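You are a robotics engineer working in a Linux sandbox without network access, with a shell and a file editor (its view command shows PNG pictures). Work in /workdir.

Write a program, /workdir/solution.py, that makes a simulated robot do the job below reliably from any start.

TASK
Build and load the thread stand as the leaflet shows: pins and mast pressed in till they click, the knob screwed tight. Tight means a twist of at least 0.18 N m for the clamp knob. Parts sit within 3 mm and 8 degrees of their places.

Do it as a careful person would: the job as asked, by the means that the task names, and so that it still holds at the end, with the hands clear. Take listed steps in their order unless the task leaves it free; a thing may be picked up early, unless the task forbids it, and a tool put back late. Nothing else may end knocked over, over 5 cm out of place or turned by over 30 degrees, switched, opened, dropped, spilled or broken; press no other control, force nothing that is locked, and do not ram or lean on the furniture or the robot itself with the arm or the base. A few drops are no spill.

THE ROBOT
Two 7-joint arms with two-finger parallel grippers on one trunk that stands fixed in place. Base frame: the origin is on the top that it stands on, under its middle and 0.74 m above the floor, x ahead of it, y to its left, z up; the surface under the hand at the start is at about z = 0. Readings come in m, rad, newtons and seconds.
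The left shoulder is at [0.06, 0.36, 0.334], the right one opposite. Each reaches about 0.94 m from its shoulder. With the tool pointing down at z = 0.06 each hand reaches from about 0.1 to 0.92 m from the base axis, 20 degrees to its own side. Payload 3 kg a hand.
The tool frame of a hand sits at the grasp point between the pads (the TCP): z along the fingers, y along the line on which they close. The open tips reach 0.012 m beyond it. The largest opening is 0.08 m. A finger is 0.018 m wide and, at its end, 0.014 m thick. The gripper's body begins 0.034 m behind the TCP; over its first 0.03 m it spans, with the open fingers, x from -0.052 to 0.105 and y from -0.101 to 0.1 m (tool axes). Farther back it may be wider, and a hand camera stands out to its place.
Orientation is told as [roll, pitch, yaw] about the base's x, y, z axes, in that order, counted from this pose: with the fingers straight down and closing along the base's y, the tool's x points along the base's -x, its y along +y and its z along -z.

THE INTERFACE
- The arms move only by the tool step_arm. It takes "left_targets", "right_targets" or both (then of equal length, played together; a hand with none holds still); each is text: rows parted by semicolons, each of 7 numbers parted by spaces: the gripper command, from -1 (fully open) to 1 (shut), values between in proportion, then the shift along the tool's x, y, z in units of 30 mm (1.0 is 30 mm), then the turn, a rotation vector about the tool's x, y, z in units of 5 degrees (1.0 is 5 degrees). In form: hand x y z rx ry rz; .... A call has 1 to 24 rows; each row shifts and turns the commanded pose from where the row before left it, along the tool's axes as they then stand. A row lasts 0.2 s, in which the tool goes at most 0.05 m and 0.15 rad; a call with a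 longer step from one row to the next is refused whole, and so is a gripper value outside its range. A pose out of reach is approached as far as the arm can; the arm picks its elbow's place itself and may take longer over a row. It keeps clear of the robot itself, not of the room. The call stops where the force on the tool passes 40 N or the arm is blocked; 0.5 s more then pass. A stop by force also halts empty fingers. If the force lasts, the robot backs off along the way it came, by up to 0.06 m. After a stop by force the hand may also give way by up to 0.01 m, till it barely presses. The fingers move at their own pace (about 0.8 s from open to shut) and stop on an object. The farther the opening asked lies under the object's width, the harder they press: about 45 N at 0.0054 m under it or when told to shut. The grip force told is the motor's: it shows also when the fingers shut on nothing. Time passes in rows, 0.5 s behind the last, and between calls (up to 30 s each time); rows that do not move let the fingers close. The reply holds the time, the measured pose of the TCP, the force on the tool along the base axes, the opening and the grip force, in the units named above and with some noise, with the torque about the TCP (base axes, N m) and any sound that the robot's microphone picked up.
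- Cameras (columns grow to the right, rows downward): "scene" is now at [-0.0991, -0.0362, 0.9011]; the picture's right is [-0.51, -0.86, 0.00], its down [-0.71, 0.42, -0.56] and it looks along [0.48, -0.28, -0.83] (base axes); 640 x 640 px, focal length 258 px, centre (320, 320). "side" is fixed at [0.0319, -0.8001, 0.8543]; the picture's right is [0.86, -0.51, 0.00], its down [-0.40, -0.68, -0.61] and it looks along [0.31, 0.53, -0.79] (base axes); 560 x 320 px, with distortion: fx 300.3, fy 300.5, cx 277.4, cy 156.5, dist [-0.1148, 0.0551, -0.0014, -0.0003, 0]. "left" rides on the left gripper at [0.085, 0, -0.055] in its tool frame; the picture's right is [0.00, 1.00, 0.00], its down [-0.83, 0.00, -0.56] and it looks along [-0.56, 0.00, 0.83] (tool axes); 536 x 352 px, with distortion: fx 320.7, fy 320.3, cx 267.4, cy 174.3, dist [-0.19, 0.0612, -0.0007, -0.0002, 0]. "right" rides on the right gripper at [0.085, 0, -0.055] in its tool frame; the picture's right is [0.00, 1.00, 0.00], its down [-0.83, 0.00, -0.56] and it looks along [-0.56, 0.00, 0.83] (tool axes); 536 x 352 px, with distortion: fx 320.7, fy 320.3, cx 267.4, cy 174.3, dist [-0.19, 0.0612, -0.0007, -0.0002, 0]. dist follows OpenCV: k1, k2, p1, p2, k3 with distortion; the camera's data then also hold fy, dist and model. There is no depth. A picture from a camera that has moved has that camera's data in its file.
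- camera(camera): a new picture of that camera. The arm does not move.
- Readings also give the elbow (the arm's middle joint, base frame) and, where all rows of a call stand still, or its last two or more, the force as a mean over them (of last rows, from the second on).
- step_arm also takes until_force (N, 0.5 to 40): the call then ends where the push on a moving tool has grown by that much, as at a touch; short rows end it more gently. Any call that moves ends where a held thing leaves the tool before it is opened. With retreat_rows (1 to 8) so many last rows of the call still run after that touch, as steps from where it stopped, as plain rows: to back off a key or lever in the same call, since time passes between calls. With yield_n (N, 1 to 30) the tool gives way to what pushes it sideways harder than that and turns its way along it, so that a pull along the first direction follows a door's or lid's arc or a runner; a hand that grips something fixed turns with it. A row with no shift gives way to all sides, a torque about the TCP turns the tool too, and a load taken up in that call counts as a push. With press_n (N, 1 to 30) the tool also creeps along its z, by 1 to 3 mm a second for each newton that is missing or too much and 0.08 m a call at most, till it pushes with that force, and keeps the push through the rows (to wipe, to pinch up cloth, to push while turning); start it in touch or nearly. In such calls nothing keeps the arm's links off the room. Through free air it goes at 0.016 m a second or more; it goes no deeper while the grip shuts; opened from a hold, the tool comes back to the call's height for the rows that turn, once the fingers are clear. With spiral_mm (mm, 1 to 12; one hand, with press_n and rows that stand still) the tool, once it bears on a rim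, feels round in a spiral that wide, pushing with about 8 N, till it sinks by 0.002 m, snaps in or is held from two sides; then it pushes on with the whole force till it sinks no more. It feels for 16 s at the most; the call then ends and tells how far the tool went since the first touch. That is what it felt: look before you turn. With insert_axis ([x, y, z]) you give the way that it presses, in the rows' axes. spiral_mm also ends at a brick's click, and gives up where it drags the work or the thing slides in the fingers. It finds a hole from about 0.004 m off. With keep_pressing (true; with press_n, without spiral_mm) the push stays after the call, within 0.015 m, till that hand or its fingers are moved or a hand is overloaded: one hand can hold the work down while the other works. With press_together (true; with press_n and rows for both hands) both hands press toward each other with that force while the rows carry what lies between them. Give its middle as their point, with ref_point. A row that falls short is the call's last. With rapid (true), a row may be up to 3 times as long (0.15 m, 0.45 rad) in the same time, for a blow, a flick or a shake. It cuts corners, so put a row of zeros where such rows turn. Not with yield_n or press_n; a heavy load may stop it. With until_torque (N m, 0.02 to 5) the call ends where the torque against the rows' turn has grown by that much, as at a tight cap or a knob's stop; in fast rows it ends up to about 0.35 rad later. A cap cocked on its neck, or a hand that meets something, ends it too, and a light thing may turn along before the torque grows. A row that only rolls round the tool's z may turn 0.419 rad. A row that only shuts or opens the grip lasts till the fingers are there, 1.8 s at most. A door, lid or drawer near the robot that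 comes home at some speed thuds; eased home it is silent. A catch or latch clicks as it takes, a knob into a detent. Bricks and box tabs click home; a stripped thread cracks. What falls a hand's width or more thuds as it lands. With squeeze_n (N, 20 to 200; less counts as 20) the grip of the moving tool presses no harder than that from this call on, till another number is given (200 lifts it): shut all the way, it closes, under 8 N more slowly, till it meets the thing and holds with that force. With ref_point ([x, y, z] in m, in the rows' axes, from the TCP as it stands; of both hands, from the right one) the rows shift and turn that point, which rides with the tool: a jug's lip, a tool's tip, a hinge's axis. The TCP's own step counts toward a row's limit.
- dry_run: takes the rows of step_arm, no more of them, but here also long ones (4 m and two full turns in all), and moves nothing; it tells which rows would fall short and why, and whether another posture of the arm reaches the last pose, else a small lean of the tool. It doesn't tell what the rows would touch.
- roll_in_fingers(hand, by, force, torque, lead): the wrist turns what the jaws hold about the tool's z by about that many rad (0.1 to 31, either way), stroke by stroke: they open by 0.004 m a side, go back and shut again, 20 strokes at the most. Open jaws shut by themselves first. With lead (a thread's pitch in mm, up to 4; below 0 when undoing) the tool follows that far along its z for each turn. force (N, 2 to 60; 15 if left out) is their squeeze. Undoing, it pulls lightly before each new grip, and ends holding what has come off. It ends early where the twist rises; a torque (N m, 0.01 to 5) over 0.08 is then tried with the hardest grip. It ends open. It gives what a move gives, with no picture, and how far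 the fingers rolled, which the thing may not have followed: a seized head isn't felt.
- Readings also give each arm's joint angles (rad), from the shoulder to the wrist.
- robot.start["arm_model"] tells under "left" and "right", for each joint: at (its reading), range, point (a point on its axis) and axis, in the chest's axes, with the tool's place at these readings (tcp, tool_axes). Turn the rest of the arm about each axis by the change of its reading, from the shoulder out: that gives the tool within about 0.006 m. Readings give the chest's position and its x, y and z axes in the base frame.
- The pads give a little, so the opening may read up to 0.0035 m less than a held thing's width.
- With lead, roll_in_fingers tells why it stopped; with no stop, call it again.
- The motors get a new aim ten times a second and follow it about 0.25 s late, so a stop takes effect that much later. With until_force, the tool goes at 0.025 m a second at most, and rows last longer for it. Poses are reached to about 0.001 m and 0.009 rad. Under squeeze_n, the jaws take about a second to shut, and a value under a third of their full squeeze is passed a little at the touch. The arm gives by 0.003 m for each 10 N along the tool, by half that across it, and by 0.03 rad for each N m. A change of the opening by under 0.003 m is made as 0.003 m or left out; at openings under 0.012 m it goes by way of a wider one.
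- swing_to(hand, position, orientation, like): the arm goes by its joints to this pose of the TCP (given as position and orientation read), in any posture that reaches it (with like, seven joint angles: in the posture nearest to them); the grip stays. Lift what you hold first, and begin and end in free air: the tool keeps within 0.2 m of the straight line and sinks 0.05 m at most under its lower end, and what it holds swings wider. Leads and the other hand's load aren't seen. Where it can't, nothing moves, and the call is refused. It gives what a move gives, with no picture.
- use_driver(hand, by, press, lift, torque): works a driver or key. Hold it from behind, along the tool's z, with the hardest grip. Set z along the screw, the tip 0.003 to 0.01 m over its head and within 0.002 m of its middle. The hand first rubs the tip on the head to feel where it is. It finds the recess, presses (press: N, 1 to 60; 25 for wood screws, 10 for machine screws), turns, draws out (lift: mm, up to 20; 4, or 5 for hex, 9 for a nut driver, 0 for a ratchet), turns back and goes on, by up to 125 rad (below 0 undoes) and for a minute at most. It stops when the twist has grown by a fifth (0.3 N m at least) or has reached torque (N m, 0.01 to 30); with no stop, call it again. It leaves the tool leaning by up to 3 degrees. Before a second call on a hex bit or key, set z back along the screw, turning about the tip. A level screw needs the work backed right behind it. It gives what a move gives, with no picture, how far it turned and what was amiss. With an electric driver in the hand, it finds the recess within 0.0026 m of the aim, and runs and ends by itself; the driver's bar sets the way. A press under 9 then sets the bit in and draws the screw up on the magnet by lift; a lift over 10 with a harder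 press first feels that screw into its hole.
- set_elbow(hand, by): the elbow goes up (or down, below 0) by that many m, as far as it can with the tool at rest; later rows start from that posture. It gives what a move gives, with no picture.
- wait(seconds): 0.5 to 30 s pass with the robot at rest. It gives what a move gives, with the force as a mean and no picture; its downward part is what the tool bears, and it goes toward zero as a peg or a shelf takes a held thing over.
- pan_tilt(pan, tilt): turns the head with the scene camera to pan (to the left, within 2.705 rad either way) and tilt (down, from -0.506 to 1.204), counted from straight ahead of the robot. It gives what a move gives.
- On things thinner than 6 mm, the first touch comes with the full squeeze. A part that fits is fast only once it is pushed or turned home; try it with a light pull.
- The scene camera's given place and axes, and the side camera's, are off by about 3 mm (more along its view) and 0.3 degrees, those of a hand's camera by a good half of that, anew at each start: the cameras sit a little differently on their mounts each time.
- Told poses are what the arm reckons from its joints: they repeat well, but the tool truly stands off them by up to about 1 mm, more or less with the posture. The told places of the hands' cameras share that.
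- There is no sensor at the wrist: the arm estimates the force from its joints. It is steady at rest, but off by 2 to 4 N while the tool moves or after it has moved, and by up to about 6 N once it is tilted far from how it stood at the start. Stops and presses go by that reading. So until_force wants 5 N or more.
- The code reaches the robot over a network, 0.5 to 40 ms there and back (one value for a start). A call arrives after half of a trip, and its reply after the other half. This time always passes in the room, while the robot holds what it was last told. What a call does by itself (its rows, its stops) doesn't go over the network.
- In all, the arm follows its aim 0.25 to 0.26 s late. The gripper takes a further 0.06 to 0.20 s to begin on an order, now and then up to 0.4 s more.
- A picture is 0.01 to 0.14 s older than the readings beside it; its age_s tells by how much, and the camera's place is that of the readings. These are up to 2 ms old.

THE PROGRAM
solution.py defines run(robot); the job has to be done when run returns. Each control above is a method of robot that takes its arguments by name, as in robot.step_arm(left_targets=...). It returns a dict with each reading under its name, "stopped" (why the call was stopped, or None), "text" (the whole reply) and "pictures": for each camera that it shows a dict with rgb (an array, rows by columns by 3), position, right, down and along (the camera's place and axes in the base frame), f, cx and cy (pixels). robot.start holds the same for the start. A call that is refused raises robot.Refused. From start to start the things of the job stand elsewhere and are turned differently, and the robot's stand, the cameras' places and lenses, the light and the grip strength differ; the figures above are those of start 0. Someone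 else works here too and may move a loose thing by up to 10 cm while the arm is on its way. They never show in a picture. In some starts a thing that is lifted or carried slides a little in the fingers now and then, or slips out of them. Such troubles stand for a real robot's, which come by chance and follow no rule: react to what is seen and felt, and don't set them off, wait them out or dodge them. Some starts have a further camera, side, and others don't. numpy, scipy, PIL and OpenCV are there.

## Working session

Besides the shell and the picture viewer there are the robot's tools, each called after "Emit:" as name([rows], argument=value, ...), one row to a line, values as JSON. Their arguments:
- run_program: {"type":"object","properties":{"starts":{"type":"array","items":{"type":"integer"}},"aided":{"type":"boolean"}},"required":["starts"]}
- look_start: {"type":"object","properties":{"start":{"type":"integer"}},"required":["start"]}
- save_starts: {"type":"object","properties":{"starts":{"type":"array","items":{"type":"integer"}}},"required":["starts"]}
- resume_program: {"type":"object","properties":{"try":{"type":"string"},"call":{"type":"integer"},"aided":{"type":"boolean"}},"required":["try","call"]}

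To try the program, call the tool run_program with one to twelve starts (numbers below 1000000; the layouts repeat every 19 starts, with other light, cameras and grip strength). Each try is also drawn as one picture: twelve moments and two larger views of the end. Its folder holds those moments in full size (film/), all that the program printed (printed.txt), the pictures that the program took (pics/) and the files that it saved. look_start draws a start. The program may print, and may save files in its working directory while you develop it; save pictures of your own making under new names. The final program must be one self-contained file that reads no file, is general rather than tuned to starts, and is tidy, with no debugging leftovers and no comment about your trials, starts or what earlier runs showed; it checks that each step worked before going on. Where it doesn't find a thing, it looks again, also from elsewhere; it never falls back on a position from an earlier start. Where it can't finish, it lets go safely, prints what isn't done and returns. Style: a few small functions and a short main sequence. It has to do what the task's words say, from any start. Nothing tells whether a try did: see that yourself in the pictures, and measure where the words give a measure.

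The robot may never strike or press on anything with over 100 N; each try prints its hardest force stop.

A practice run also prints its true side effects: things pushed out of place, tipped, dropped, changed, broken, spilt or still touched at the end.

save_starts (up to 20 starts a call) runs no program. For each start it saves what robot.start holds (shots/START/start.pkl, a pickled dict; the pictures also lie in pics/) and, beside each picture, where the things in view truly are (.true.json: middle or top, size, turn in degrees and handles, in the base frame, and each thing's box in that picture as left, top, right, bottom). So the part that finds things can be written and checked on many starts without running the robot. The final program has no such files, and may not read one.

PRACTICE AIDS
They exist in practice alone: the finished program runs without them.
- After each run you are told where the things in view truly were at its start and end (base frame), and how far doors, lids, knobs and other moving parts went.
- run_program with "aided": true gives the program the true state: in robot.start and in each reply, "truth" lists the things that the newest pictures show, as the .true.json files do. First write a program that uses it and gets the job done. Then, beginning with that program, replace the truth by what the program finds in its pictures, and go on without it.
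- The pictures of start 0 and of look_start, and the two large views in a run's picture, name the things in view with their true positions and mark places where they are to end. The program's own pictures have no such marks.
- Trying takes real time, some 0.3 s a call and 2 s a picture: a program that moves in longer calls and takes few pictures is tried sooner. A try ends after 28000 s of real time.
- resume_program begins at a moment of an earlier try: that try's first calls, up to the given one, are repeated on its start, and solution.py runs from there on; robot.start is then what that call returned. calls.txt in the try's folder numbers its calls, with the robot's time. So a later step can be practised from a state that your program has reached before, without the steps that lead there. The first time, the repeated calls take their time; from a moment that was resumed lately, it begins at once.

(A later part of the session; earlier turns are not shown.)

```bash
cd /workdir && wc -l dev/*.py && cat dev/build.sh dev/final.sh && ls runs | tail -30
```

```text
    99 dev/a_geo.py
   148 dev/aided1.py
   198 dev/b_arm.py
    93 dev/base.py
   124 dev/c_shape.py
     7 dev/calls.py
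   133 dev/d_plan.py
    31 dev/dims.py
    11 dev/downs.py
    37 dev/e1.py
   168 dev/e_see.py
   232 dev/f_world.py
   250 dev/g_task.py
    14 dev/kv.py
    22 dev/layouts.py
     7 dev/m1.py
    13 dev/mont.py
    53 dev/off.py
    23 dev/probe1.py
     7 dev/t1.py
    24 dev/t10.py
    29 dev/t11.py
    10 dev/t12.py
     9 dev/t13.py
    13 dev/t14.py
    16 dev/t15.py
    10 dev/t16.py
    11 dev/t2.py
     7 dev/t3.py
    14 dev/t4.py
    22 dev/t5.py
    22 dev/t6.py
     9 dev/t7.py
    12 dev/t8.py
    22 dev/t9.py
    26 dev/t_plan.py
    39 dev/t_probe.py
    32 dev/t_sim.py
    20 dev/t_sur.py
    42 dev/vis.py
    63 dev/vt.py
    42 dev/z_log.py
  2164 total
cd /workdir/dev && cat a_geo.py c_shape.py e_see.py b_arm.py f_world.py d_plan.py g_task.py z_log.py > ../solution.py && python3 -m py_compile ../solution.py && wc -l ../solution.py
cd /workdir/dev && cat a_geo.py c_shape.py e_see.py b_arm.py f_world.py d_plan.py g_task.py | grep -v '# DEV' > ../solution.py && python3 -m py_compile ../solution.py && wc -l ../solution.py
016_start136
016_start137
016_start138
016_start140
016_start141
016_start142
016_start146
016_start147
016_start150
017_start153
017_start154
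017_start156
017_start158
017_start162
017_start163
017_start164
017_start167
017_start168
017_start170
018_start162
019_start1006
019_start1007
019_start1008
019_start1009
019_start1010
019_start1011
019_start1012
019_start1013
019_start1014
019_start1015
```

```bash
cd /workdir && cat dev/a_geo.py dev/b_arm.py
```

```text
"""Builds and loads the thread stand: pins, holders, cones (red, cream, blue), mast, guide, knob.

The things are found by fitting models of their edges to the pictures of the hand cameras. For each part the easiest
grasp with a free way is chosen; the part is put in by touch and checked by eye, ear or twist. After any trouble the hand
is freed, the table is surveyed again and the step is tried anew.

Poses are 4 x 4 matrices in the base frame. A thing's frame lies in the middle of its foot. Units: m, rad, N.
"""
from collections import namedtuple
from contextlib import suppress
from functools import lru_cache, partial
from itertools import islice

import cv2
import numpy as np
from scipy.spatial.distance import cdist
from scipy.spatial.transform import Rotation

# ---------------------------------------------------------------- geometry

UP = np.array([0.0, 0.0, 1.0])
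DOWN = np.diag([-1.0, 1.0, -1.0])  # the tool's axes at orientation zero


class Retry(Exception):
    """A step went wrong in a way that a fresh look and another go may cure."""


def unit(v):
    return v / np.maximum(np.linalg.norm(v, axis=-1, keepdims=True), 1e-12)


def turn(vector):
    return Rotation.from_rotvec(vector).as_matrix()


def spin(angle):
    return turn([0, 0, angle])


def wrap(angle):
    return (angle + np.pi) % (2 * np.pi) - np.pi


def pose(p=(0, 0, 0), R=np.eye(3)):
    T = np.eye(4)
    T[:3, :3], T[:3, 3] = R, p
    return T


def inv(T):
    return np.linalg.inv(T)


def apply(T, points):
    return np.asarray(points) @ T[:3, :3].T + T[:3, 3]


def raised(T, by):
    return pose(T[:3, 3] + by * UP, T[:3, :3])


def heading(T):
    return np.arctan2(T[1, 0], T[0, 0])


def gap(A, B):
    """Distance and angle between two poses."""
    return (np.linalg.norm(A[:3, 3] - B[:3, 3]),
            Rotation.from_matrix(A[:3, :3].T @ B[:3, :3]).magnitude())


def close(A, B, distance, angle=4):
    return bool(np.all(np.less(gap(A, B), (distance, angle))))


def aim(yaw, lean=0.0):
    """Tool axes: fingers down, leaning toward the camera's side by `lean`, turned by `yaw`."""
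    return spin(yaw) @ turn([0, lean, 0]) @ DOWN


def beads(a, b, radius, pitch=0.01):
    """A row of balls (x, y, z, radius) from a to b."""
    n = int(np.ceil(np.linalg.norm(np.subtract(b, a)) / pitch)) + 1
    return np.c_[np.linspace(a, b, n), np.linspace(*np.broadcast_to(radius, 2), n)]


def bead_ring(radius, z, size):
    a = np.arange(16) * np.pi / 8
    return np.c_[radius * np.cos(a), radius * np.sin(a), np.full(16, z), np.full(16, size)]


def bead_frame(hx, hy, z, size):
    c = [(hx, hy, z), (-hx, hy, z), (-hx, -hy, z), (hx, -hy, z)]
    return np.vstack([beads(c[i - 1], c[i], size, 2 * size) for i in range(4)])


def moved(T, balls):
    return np.c_[apply(T, balls[:, :3]), balls[:, 3]]


# ---------------------------------------------------------------- arms

HAND = np.array([  # boxes in the tool frame: x from, x to, y from, y to, z from, z to
    [-0.023, 0.023, -0.102, 0.102, -0.060, -0.034], [-0.032, 0.032, -0.104, 0.104, -0.160, -0.055],
    [-0.053, -0.03, -0.020, 0.020, -0.085, -0.045], [0.078, 0.116, -0.018, 0.018, -0.088, -0.048],
    [0.030, 0.085, -0.010, 0.010, -0.105, -0.068], [-0.05, 0.05, -0.05, 0.05, -0.300, -0.105]])
CAMERA_AT, CAMERA_ALONG = np.array([0.085, 0, -0.055]), np.array([-0.5628, 0, 0.8266])
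WRIST = 0.21  # from the TCP back to the wrist
SLIDE = 0.018  # how far a load may slide down in the fingers
CHANCE = np.random.default_rng(0)


def hand_boxes(opening):
    """Middles and half sizes of the hand's boxes, the four of the fingers last."""
    h = opening / 2
    fingers = np.array([[-0.009, 0.009, h, h + 0.014, -0.012, 0.012],
                        [-0.011, 0.011, h + 0.003, h + 0.027, -0.036, -0.012]])
    boxes = np.vstack([HAND, fingers, fingers[:, [0, 1, 3, 2, 4, 5]] * [1, 1, -1, -1, 1, 1]])
    return (boxes[:, 1::2] + boxes[:, ::2]) / 2, (boxes[:, 1::2] - boxes[:, ::2]) / 2


def apart(a, b):
    """Least distance between two sets of balls."""
    return (cdist(a[:, :3], b[:, :3]) - a[:, 3:] - b[:, 3]).min(initial=1)


class Arm:
    """One arm: its readings, the pose and opening last commanded, and how its camera sits on the hand."""

    def __init__(self, robot, readings, side):
        self.robot, self.readings, self.side = robot, readings, side
        self.sign = 1 if side == 'left' else -1
        model = robot.start['arm_model'][side]
        self.shoulder = np.add(robot.start['chest position'], model['point'][0])
        self.opening, self.command, self.mount, self.heard = 0.08, self.pose, np.eye(4), ''

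    def call(self, control, **arguments):
        try:
            reply = getattr(self.robot, control)(**arguments)
        except self.robot.Refused as refusal:
            raise Retry(str(refusal)) from refusal
        self.readings.update(reply)
        self.heard += reply['text']
        log_call(self, control, arguments, reply)  # DEV
        return reply

    @property
    def pose(self):
        angles = self.readings[self.side + '_orientation']
        return pose(self.readings[self.side + '_position'], Rotation.from_euler('xyz', angles).as_matrix() @ DOWN)

    @property
    def width(self):
        return self.readings[self.side + '_gripper_width']

    @property
    def holds(self):
        return self.width > 0.004 and self.readings[self.side + '_gripper_force'] > 5

    def polar(self, T):
        """A pose as the arm feels it: the wrist's bearing and radius, height, twist and tilt."""
        wrist = apply(T, [0, 0, -WRIST]) - self.shoulder
        bearing = np.arctan2(wrist[1], wrist[0])
        _, _, z, w = Rotation.from_matrix(T[:3, :3] @ DOWN).as_quat()
        yaw = 2 * np.arctan2(z, w)
        tilt = Rotation.from_matrix(spin(-yaw) @ T[:3, :3] @ DOWN).as_rotvec()
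        twist = wrap(yaw - bearing + self.sign * np.pi / 4)
        return np.array([bearing, np.hypot(*wrist[:2]), T[2, 3], twist, tilt[0], tilt[1]])

    def from_polar(self, v):
        R = spin(v[3] + v[0] - self.sign * np.pi / 4) @ turn([v[4], v[5], 0]) @ DOWN
        xy = self.shoulder[:2] + v[1] * np.array([np.cos(v[0]), np.sin(v[0])]) + WRIST * R[:2, 2]
        return pose([*xy, v[2]], R)

    def strain(self, T):
        """0 for an easy pose, 1 or more for one at the limits of the arm."""
        _, radius, _, twist, tx, ty = self.polar(T)
        wrist = apply(T, [0, 0, -WRIST]) - self.shoulder
        folded = np.hypot(radius - 0.088, max(0, wrist[2] - 0.04))
        return max(0, (0.245 - folded) / 0.07, (0.27 - radius) / 0.065, (np.linalg.norm(wrist) - 0.68) / 0.11,
                   (abs(twist) - 1.9) / 0.85, (np.hypot(tx, ty) - 0.65) / 0.4)

    def forearm(self, T):
        """Balls round the wrist and forearm, the elbow being up."""
        wrist, z = apply(T, [0, 0, -WRIST]), T[:3, 2]
        side = unit(np.cross(UP, wrist - self.shoulder))
        wrist = wrist - 0.088 * unit(np.cross(z, side))
        span = min(np.linalg.norm(wrist - self.shoulder), 0.71)
        along, out = (span ** 2 - 0.0476) / (2 * span), unit(wrist - self.shoulder)
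        elbow = self.shoulder + along * out + np.sqrt(max(0.1067 - along ** 2, 0)) * np.cross(out, side)
        return np.vstack([beads(wrist + s * side, elbow + s * side, 0.06, 0.06) for s in (-0.04, 0.04)])

    def clearance(self, T, opening, balls, load=None):
        """Least distance from the arm at T, and from the balls of its load, to the table and the room's balls."""
        middle, half = hand_boxes(opening)
        near = balls[np.linalg.norm(balls[:, :3] - apply(T, [0, 0, -0.1]), axis=1) < 0.3]
        tall = balls[(balls[:, 2] > 0.07) & (np.linalg.norm(balls[:, :2] - self.shoulder[:2], axis=1) > 0.01)]
        local = (near[:, :3] - T[:3, 3]) @ T[:3, :3]
        hand = np.linalg.norm(np.maximum(np.abs(local[:, None] - middle) - half, 0), axis=2) - near[:, 3:]
        lowest = (apply(T, middle)[:, 2] - half @ np.abs(T[2, :3]))[:len(HAND)].min() - 0.005
        return min(hand.min(initial=1), lowest, apart(self.forearm(T), tall), 1 if load is None else apart(moved(T, load), balls))

    def sweep(self, corners, pitch):
        """Poses from the first corner through the others, round the shoulder, the wrist twisting the way that it can."""
        for A, B in zip(corners, corners[1:]):
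            a, b = self.polar(A), self.polar(B)
            n = int(max(gap(A, B)[0], np.abs(b - a)[3:].max() / 4) / pitch) + 1
            yield from map(self.from_polar, np.linspace(a, b, n + 1)[1:])

    def winding(self, A, B):
        """Corners between A and B, drawn at random: up, out and higher, over, in and down."""
        z = CHANCE.uniform(0.15, 0.46)
        top, brink = (raised(T, CHANCE.uniform(0, max(0, z - T[2, 3]))) for T in (A, B))
        bends = [v * [1, 1, 0, 1, *[CHANCE.random()] * 2] + [CHANCE.normal(0, 0.15), CHANCE.uniform(-0.06, 0.14), z, 0, 0, 0]
                 for v in map(self.polar, (A, B))]
        return [top, *map(self.from_polar, bends), brink]

    def ways(self, A, B, balls, opening, load, margin):
        """Corners of ways from A to B that are free even if the load should slide down: the lowest plain one, then others."""
        def clear(corners, room):
            return all(self.strain(T) < limit and self.clearance(T, opening, balls, load) > room for T in self.sweep(corners, 0.03))

        def free(way):
            return (clear(way[-1:] * 2, margin) and clear(way[:1] + way, margin)
                    and clear([A, way[0]], start) and clear([way[-1], B], end))

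        load = None if load is None else np.vstack([load, load - [*SLIDE * A[2, :3], 0]])
        start, end = (min(margin / 3, self.clearance(T, opening, balls, load) - 0.003) for T in (A, B))
        limit = max(1, self.strain(A), self.strain(B)) + 0.05
        plain = ([raised(T, z - T[2, 3]) for T in (A, B)] for z in np.arange(max(A[2, 3], B[2, 3]), 0.48, 0.02))
        yield from islice(filter(free, plain), 1)
        yield from filter(free, (self.winding(A, B) for _ in range(300)))

    def rows(self, way, step, angle):
        """The rows that lead through the poses, each with the pose at its end."""
        grip, A = np.clip(1 - self.opening / 0.04, -1, 1), self.command
        for B in way:
            shift, vector = B[:3, 3] - A[:3, 3], Rotation.from_matrix(A[:3, :3].T @ B[:3, :3]).as_rotvec()
            n = int(max(np.linalg.norm(shift) / step, np.linalg.norm(vector) / angle)) + 1
            for _ in range(n):
                row = ' '.join('%.5f' % v for v in (grip, *shift @ A[:3, :3] / n / 0.03, *np.degrees(vector) / n / 5))
                A = pose(A[:3, 3] + shift / n, A[:3, :3] @ turn(vector / n))
                yield row, A

    def reaches(self, corners):
        """Whether the robot's own dry run finds the way through the corners in reach and clear of itself."""
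        ways = (list(self.sweep([self.command] + corners, 0.06 * 1.3 ** k)) for k in range(20))
        rows = self.rows(next(way for way in ways if len(way) <= 24), 2.0, 3.2)
        try:
            reply = self.robot.dry_run(**{self.side + '_targets': ';'.join(row for row, _ in rows)})
        except self.robot.Refused:
            note('refused')  # DEV
            return False
        note('dry', self.side, reply['text'][:150]) if 'short' in reply['text'] else 0  # DEV
        return 'short' not in reply['text']

    def follow(self, way, step=0.045, **options):
        """Moves through the poses, till it is stopped or falls short; returns the last reply."""
        rows = list(self.rows(way, step, 0.14))
        for i in range(0, len(rows), 24):
            texts, poses = zip(*rows[i:i + 24])
            reply = self.call('step_arm', **{self.side + '_targets': ';'.join(texts)}, **options)
            if reply['stopped'] or not close(self.pose, poses[-1], 0.015, 0.08):
                break
        self.command = poses[-1]
        if 'measured one' in reply['text'] or not close(self.pose, self.command, 1, 0.03):
            self.command = self.pose
        elif reply['stopped'] or 'press_n' in options or not close(self.pose, self.command, 0.005):
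            self.command = pose(self.pose[:3, 3], self.command[:3, :3])
        if 'left the tool' in (reply['stopped'] or ''):
            raise Retry('it slipped out of the fingers')
        return reply

    def move(self, way, step=0.045):
        reply = self.follow(way, step)
        if reply['stopped'] or not close(self.pose, way[-1], 0.015, 0.08):
            raise Retry('the %s arm did not get there (%s)' % (self.side, reply['stopped'] or 'out of reach'))

    def descend(self, T, heights, force=6, tip=(0, 0, 0), step=0.005):
        """Comes down through these heights over T till it bears on something, each step taking out the last one's error
        at the point `tip` of the tool's frame."""
        for goal in (raised(T, height) for height in heights):
            if self.follow([goal], step, until_force=force)['stopped']:
                break
            error = apply(self.pose, tip) - apply(goal, tip)
            steps_log(error)  # DEV
            self.command = pose(goal[:3, 3] + error, goal[:3, :3])
        self.command = pose(self.pose[:3, 3], self.command[:3, :3])

    def grip(self, opening, **options):
        self.opening = opening
        return self.follow([self.command], **options)

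    def press(self, force, **options):
        """Presses straight down."""
        return self.follow([self.command] * 5, press_n=force, insert_axis=list(-self.command[2, :3]), **options)
```

```bash
cd /workdir && cat dev/g_task.py dev/d_plan.py
```

```text
# ---------------------------------------------------------------- the job

STEPS = ([('pin', at) for at in BOSSES] + [('holder', at) for at in BOSSES]
         + list(zip(('red cone', 'cream cone', 'blue cone'), BOSSES))
         + [(name, (0, MAST_Y)) for name in ('mast', 'guide', 'knob')])
CLICKING = ('pin', 'mast')
SWINGING = {  # parts that may swing between the pads: slack of their pose in the hand, and how far off edges are sought
    'guide': ([0.003, 0.0005, 0.003, 0.01, 0.08, 0.01], (12, 8, 5, 3, 2, 1.5, 1, 1)),
    'mast': ([0.0005, 0.0005, 0, 0.01, 0.02, 0], (3, 3, 2, 2, 1.5, 1, 1))}
TIGHT = 0.3  # N m on the knob, with room to spare over the 0.18 asked
TAPER = 0.21  # width that a cone loses for each unit that it slides down in the fingers


def mate_of(world, kind):
    """The thing whose place tells most exactly where a part of this kind has to go."""
    return world.known(kind={'guide': 'mast', 'knob': 'guide'}.get(kind, 'base'))[0]


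def seat_of(world, kind, at):
    T, mate = world.base.T @ pose([*at, PARTS[kind].seat]), mate_of(world, kind)
    if mate is not world.base:
        T[:2, 3] = mate.T[:2, 3]
    return T


def is_seated(thing, seat):
    if thing.kind in CLICKING + ('knob',):
        return thing.fast and close(thing.T, seat, 0.006)
    offset = thing.T[:3, 3] - seat[:3, 3]
    return np.hypot(*offset[:2]) < 0.004 and abs(offset[2]) < 0.006 and (thing.kind != 'guide' or gap(thing.T, seat)[1] < 0.12)


def click_in(arm):
    """Presses harder and harder till the click is heard, then presses the part home."""
    for force in (15, 20, 25, 30):
        arm.press(force)
        if 'snap' in arm.heard:
            arm.press(15)
            return True
    return False


def screw_tight(arm, seat):
    """Runs the knob down its six turns till the twist has risen, the fingertips staying well above the guide."""
    arm.opening = PARTS['knob'].opening
    for turns in range(2, 16, 2):
        tight = 'torque asked' in arm.call('roll_in_fingers', hand=arm.side, by=4 * np.pi, lead=1.0, torque=TIGHT)['text']
        arm.command = arm.pose
        note('roll', arm.pose[2, 3], tight)  # DEV
        if tight and turns >= 6:
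            break
        height = PARTS['knob'].grasp + 0.003 + 0.001 * max(0, 6 - turns)
        arm.move([pose(seat[:3, 3] + height * UP, aim(heading(arm.pose @ pose(R=DOWN))))], 0.005)
    return tight


class Carry:
    """One move of a part, from where it stands to the stand or to a free spot."""

    def __init__(self, world, grasp, seat):
        self.world, self.grasp, self.seat, self.arm, self.thing = world, grasp, seat, grasp.arm, grasp.thing
        self.kind, self.part = self.thing.kind, PARTS[self.thing.kind]
        self.origin, self.held, self.turned = self.thing.T, inv(grasp.pick), grasp.put @ inv(grasp.pick)
        self.gripped = self.part.width

    def seen(self, thing, **options):
        return self.world.refit(thing, [self.world.look(self.arm)], **options)

    def go(self, T):
        self.world.go(self.arm, T, self.thing, moved(self.held, BALLS[self.kind]))

    def pick_up(self):
        """Takes a closer look at the part, grips and lifts it, and notes how it lies in the hand."""
        arm, thing, pick = self.arm, self.thing, self.grasp.pick
        arm.opening = self.part.opening
        self.world.go(arm, raised(thing.T @ pick, ABOVE))
        if not self.seen(thing, reach=0.006) or not close(thing.T, self.origin, 0.006):
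            raise Retry('it is no longer where it was')
        self.origin, at = thing.T, thing.T @ pick
        if self.kind in CLICKING:
            at[:3, :3] = spin(heading(thing.T)) @ pick[:3, :3]
        arm.descend(at, (0.035, 0.02, 0.008, 0), force=10)
        if arm.pose[2, 3] > at[2, 3] + 0.003:
            raise Retry('the fingers met something on their way to it')
        arm.grip(0, squeeze_n=self.part.squeeze)
        if abs(arm.width - self.part.width) > 0.005:
            thing.not_at += [thing.T] * (arm.width < 0.002)
            arm.grip(self.part.opening)
            raise Retry('the fingers missed it')
        off = inv(arm.pose) @ thing.T @ pick
        self.held = pose(off[:3, 3] * [1, 0, 1], turn([0, off[0, 2], 0])) @ inv(pick)
        self.gripped, thing.fast = arm.width, False
        arm.move([raised(arm.command, LIFT)], 0.012)

    def sight(self):
        """With the part over its place, measures what is to take it. Returns how the part lies in the hand."""
        world, thing, view = self.world, self.thing, self.world.look(self.arm)
        thing.T = self.arm.pose @ self.held
        if self.kind == 'cone':
            thing.T = raised(thing.T, np.clip((self.arm.width - self.gripped) / TAPER, -0.03, 0))
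            note('slid', (self.arm.width - self.gripped) / TAPER)  # DEV
        if self.kind in SWINGING:
            slack, reaches = SWINGING[self.kind]
            thing.T = fit(thing.shape, [view], thing.T, slack, reaches=reaches, about=self.arm.pose)[0]
            note('in hand', 1000 * (inv(self.arm.pose) @ thing.T - self.held)[:3, 3])  # DEV
        if not any(world.refit(mate, [view], reach=0.006) for mate in (mate_of(world, self.kind), world.base)):
            raise Retry('the stand is no longer where it was')
        return inv(self.arm.pose) @ thing.T

    def lower(self, where, held, spiral=4):
        """Lowers the part into an opening, feeling for it if stopped at the rim. Tells whether it went in."""
        arm, part, put = self.arm, self.part, where @ inv(held)
        depth, inside = part.entry - part.release, put[2, 3] + part.inside - part.release

        def entered():
            return arm.pose[2, 3] < inside or 'snap' in arm.heard

        arm.heard = ''
        arm.descend(put, [depth + height for height in (0.022, 0.014, 0.007, 0.002)] + [-0.004], tip=held[:3, 3])
        for feel in [] if self.kind == 'mast' else [{}, dict(spiral_mm=spiral), dict(spiral_mm=spiral)]:
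            note('down', 1000 * (arm.pose @ held - where)[:3, 3])  # DEV
            if entered():
                break
            if 'sank' in arm.press(8, **feel)['text']:
                if self.kind == 'pin':
                    return True
                arm.descend(arm.command, [min(0, put[2, 3] - 0.004 - arm.command[2, 3])])
            elif feel:
                break
        note('down', 1000 * (arm.pose @ held - where)[:3, 3])  # DEV
        return entered()

    def insert(self):
        """Fits the part to the stand; after a miss it looks afresh, and later aims a little aside."""
        arm, part = self.arm, self.part
        for attempt in range(8):
            held = self.sight()
            aside = pose(0.0012 * (attempt > 1) * spin(2.4 * attempt)[:, 0] + (part.release - part.seat) * UP)
            if self.lower(aside @ self.seat() @ self.turned, held, 3 + attempt):
                if self.kind not in CLICKING or click_in(arm):
                    return
            elif self.kind == 'mast':
                hanging = arm.pose @ self.held
                self.held = inv(arm.pose) @ raised(hanging, part.entry - hanging[2, 3])
            top = hover(self.grasp)
            arm.move([raised(arm.command, max(0, top[2, 3] - arm.command[2, 3])), top], 0.012)
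        raise Retry('it does not go in')

    def put_down(self):
        """Takes the part to its place, lets go and sees that it is there."""
        arm, thing, where = self.arm, self.thing, self.grasp.where
        self.go(hover(self.grasp))
        if self.grasp.final:
            self.insert()
            where = self.seat()
            thing.fast = screw_tight(arm, where) if self.kind == 'knob' else self.kind in CLICKING
        else:
            arm.descend(where @ self.turned @ inv(self.held), (0.02, -0.004))
        thing.T = where @ self.turned
        arm.grip(self.part.opening)
        arm.move([raised(arm.command, ABOVE)], 0.02)
        if not self.seen(thing, rise=0.003 * (self.grasp.final and not thing.fast), reach=0.002):
            raise Retry('it is not where it was put')
        if self.grasp.final and not is_seated(thing, self.seat()):
            raise Retry('it does not sit right')

    def give_up(self):
        """Puts back what the hand still holds, or failing that sets it down where it is, and lifts the hand clear."""
        arm, thing = self.arm, self.thing
        thing.lost_at, thing.hints = arm.pose[:2, 3], [self.origin, self.seat()]
        thing.failed.append(self.grasp)
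        if arm.holds:
            with suppress(Retry):
                self.go(raised(self.origin @ self.grasp.pick, LIFT))
                thing.T = self.origin
                if self.kind in CLICKING:
                    self.lower(self.origin, self.held)
            with suppress(Retry):
                arm.descend(arm.command, [-arm.command[2, 3]], step=0.002)
        with suppress(Retry):
            arm.grip(self.part.opening)
            arm.follow([raised(arm.command, np.clip(0.2 - arm.command[2, 3], 0.03, 0.12))], 0.02, until_force=15)


def move_part(world, name, seat):
    """Brings a part of this name to the seat, or to a free spot on the way there. Returns the part."""
    spare = [t for t in world.things if t.name == name and not t.fitted]
    spare = [t for t in spare if np.linalg.norm((t.T - seat())[:2, 3]) < 0.03][:1] or spare
    if is_seated(spare[0], seat()):
        return spare[0]
    part = PARTS[spare[0].kind]
    carry = Carry(world, choose(world, spare, raised(seat(), part.release - part.seat)), seat)
    try:
        carry.pick_up()
        carry.put_down()
    except Retry:
        carry.give_up()
        raise
    return carry.thing


def fit_part(world, name, at):
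    """One step of the leaflet, tried until the part is seen to sit in its place."""
    seat = partial(seat_of, world, name.split()[-1], at)
    for _ in range(12):
        try:
            for thing in world.things:
                if thing.T is None and thing.kind in PARTS:
                    raise Retry('the %s is not in sight' % thing.name)
            thing = move_part(world, name, seat)
            thing.fitted = is_seated(thing, seat())
            if thing.fitted:
                return True
        except Retry as trouble:
            print('%s: %s' % (name, trouble))
            note('RETRY')  # DEV
            with suppress(Retry):
                world.survey()
    return False


def look_round(world):
    """Lifts the hands and surveys the table until all things are found. Tells whether the work can begin."""
    for arm in world.arms:
        with suppress(Retry):
            arm.move([raised(arm.command, max(0, 0.36 - arm.command[2, 3]))])
    for _ in range(4):
        for tray in world.known(kind='tray'):
            tray.T = None
        with suppress(Retry):
            world.survey()
        if len(world.known()) == len(world.things):
            break
    return bool(world.first_views)


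def run(robot):
    world = World(robot)
    start_log(world)  # DEV
    steps = list(STEPS)
    if look_round(world):
        while steps and fit_part(world, *steps[0]):
            steps.pop(0)
    for arm in world.arms:
        with suppress(Retry):
            world.park(but=arm)
    print('Not done: ' + ', '.join(name for name, _ in steps) if steps else 'The thread stand is built and loaded.')
    end_log(world)  # DEV


# ---------------------------------------------------------------- choosing grasps

Part = namedtuple('Part', 'grasp width opening squeeze entry inside release seat')
PARTS = {  # heights: of the grasp on the part; of its foot where it meets the stand, is surely in, is let go, and ends
    'pin': Part(0.076, 0.010, 0.032, 200, 0.024, 0.020, 0.012, 0.012),
    'holder': Part(0.022, 0.029, 0.046, 200, 0.104, 0.086, 0.056, 0.024),
    'cone': Part(0.074, 0.044, 0.072, 20, 0.104, 0.052, 0.029, 0.029),
    'mast': Part(0.192, 0.013, 0.040, 200, 0.038, 0.033, 0.012, 0.012),
    'guide': Part(0.0, 0.022, 0.040, 200, 0.234, 0.218, 0.212, 0.212),
    'knob': Part(0.016, 0.029, 0.050, 200, 0.234, 0.2324, 0.230, 0.224)}
ROUND = np.arange(24) * np.pi / 12
ABOVE, LIFT, HOVER = 0.06, 0.05, 0.035  # heights: of the hand over a grasp, of the first lift, of a part over its place
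DETOUR = 3  # the cost of setting a part down on the way to grasp it anew
Grasp = namedtuple('Grasp', 'cost arm thing family pick put where final')


@lru_cache
def grasp_families(kind):
    """(cost, fit for the stand, tool poses in the part's frame); the poses of one family hold the part alike."""
    at = PARTS[kind].grasp * UP
    if kind == 'guide':
        return [(abs(lean - 0.4) + 15 * abs(x - 0.022) + 150 * high, abs(x) < 0.045,
                 [pose([x * np.cos(yaw), 0, high + 0.012 * np.cos(lean) + 0.009 * abs(np.sin(lean))], aim(yaw, lean))])
                for yaw in (0, np.pi) for lean in (-0.4, 0, 0.3, 0.55, 0.8) for x in (-0.06, -0.022, 0.022, 0.04, 0.06)
                for high in (0.0015, 0.005)]
    if kind == 'mast':
        return [(abs(lean) + side / 3, True, [pose(at, aim(side + yaw, lean)) for yaw in (0, np.pi)])
                for side in (np.pi / 2, 0) for lean in (0, 0.3, -0.3, 0.6)]
    return [(abs(lean) + 0.3 * (lean < 0), kind != 'knob' or lean == 0,
             [pose(at + 0.003 * UP * (kind == 'knob' and lean != 0), aim(yaw, lean)) for yaw in ROUND])
            for lean in (0, 0.2, 0.4, 0.6, 0.75, -0.2, -0.4, -0.6)]


def stance_cost(arm, T, rise, opening, balls):
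    """The cost of coming straight down to T from `rise` above; infinite if the arm can't or would touch something."""
    strain = max(arm.strain(T), arm.strain(raised(T, rise)))
    room = min(arm.clearance(raised(T, z), opening, balls) for z in (0, 0.02, 0.045, rise)) if strain < 1 else 0
    return strain ** 2 + max(0, 0.016 - room) * 120 + 0.03 * abs(arm.polar(T)[3]) if room > 0.001 else np.inf


def stances(world, thing, T, on_stand=False):
    """For each arm and family of grasps, the costs of its poses when the thing is at T."""
    part, costs = PARTS[thing.kind], {}
    rise = max(ABOVE, on_stand * (part.entry - part.release + HOVER))
    for arm in world.arms:
        balls = world.balls(arm, thing)
        balls = balls[(np.linalg.norm(balls[:, :2] - T[:2, 3], axis=1) > 0.008) | (balls[:, 2] < 0.02)]
        if on_stand and thing.kind == 'knob':
            balls = balls[np.abs(balls[:, 2] - T[2, 3]) > 0.03]
        for i, (_, fits, family) in enumerate(grasp_families(thing.kind)):
            if fits or not on_stand:
                costs[arm, i] = np.array([stance_cost(arm, T @ G, rise, part.opening, balls) for G in family])
    return costs


def grasps(thing, picks, puts, where, final):
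    """The grasps that serve at both ends of a move."""
    options = []
    for (arm, i), costs in puts.items():
        cost, _, family = grasp_families(thing.kind)[i]
        options += [Grasp(cost + picks[arm, i][a] + costs[b], arm, thing, i, family[a], family[b], where, final)
                    for a in np.argsort(picks[arm, i])[:6] for b in np.argsort(costs)[:6]]
    return [g for g in options if np.isfinite(g.cost)]


def burden(grasp):
    """The cost of a grasp, raised by its likeness to those that have failed with this thing."""
    return grasp.cost + sum(0.1 + 0.15 * (failed.family == grasp.family) + 0.2 * (failed.pick is grasp.pick)
                            + 0.2 * (failed.put is grasp.put) for failed in grasp.thing.failed if failed.arm is grasp.arm)


def free_spots(world, thing):
    """A few level places between the trays' outer edges where the thing can be set down, the roomiest first."""
    ys = [tray.T[1, 3] for tray in world.known(kind='tray')] + [world.base.T[1, 3]]
    balls, spots = world.balls(None, thing), []
    for place in world.ground(grid(0.24, 0.4, min(ys) - 0.06, max(ys) + 0.06, 0.02)):
        for yaw in np.arange(8) * np.pi / 4 if thing.kind in ('guide', 'mast') else (0,):
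            T = pose(place, spin(yaw))
            room = apart(moved(T, BALLS[thing.kind]), balls)
            if room > 0.012 and place[2] < 0.01:
                spots.append((min(room, 0.06) - 0.1 * abs(place[1]), T))
    best = []
    for _, T in sorted(spots, key=lambda s: -s[0]):
        if len(best) < 8 and all(gap(T, other)[0] > 0.07 or gap(T, other)[1] > 0.5 for other in best):
            best.append(T)
    return best


def detours(world, thing, picks, puts, target):
    """Moves to free spots from which the thing can go on to the target, with both legs counted in their cost."""
    for spot in free_spots(world, thing):
        there = stances(world, thing, spot)
        onward = min(map(burden, grasps(thing, there, puts, target, True)), default=np.inf)
        for grasp in grasps(thing, picks, there, spot, False) if np.isfinite(onward) else ():
            yield grasp._replace(cost=DETOUR + grasp.cost + onward)


def choose(world, things, target):
    """The easiest feasible move of one of these like things to the target, or to a free spot on the way there."""
    puts = stances(world, things[0], target, True)
    picks = [stances(world, thing, thing.T) for thing in things]
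    options, widened = [g for thing, at in zip(things, picks) for g in grasps(thing, at, puts, target, True)], False
    for _ in range(30):
        if not widened and min(map(burden, options), default=np.inf) > DETOUR:
            options, widened = options + list(detours(world, things[0], picks[0], puts, target)), True
        options.sort(key=burden)
        if options and feasible(world, options[0]):
            plan_log(options[0])  # DEV
            return options[0]
        for grasp in options[:1]:
            grasp.thing.failed.append(options.pop(0))
    raise Retry('there is no way to carry it')


def hover(grasp):
    """Where the hand stops over the place; a guide is held aside there, so that the camera sees the mast past it."""
    part = PARTS[grasp.thing.kind]
    T = raised(grasp.where @ grasp.put, HOVER + (part.entry - part.release if grasp.final else 0.02))
    if grasp.final and grasp.thing.kind == 'guide':
        T[:2, 3] = grasp.where[:2, 3] - 0.03 * unit(T[:2, 0]) - 0.035 * grasp.where[:2, 1]
    return T


def feasible(world, grasp):
    """Whether there are free ways to the thing and on with it, all within the arm's reach."""
    arm, thing = grasp.arm, grasp.thing
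    part, pick, put = PARTS[thing.kind], thing.T @ grasp.pick, grasp.where @ grasp.put
    world.park(but=arm)
    there = world.route(arm, [], [raised(pick, ABOVE), pick, raised(pick, LIFT)], part.opening)
    return there and world.route(arm, there, [hover(grasp), put, raised(put, ABOVE)], part.width,
                                 thing, moved(inv(grasp.pick), BALLS[thing.kind]))
```

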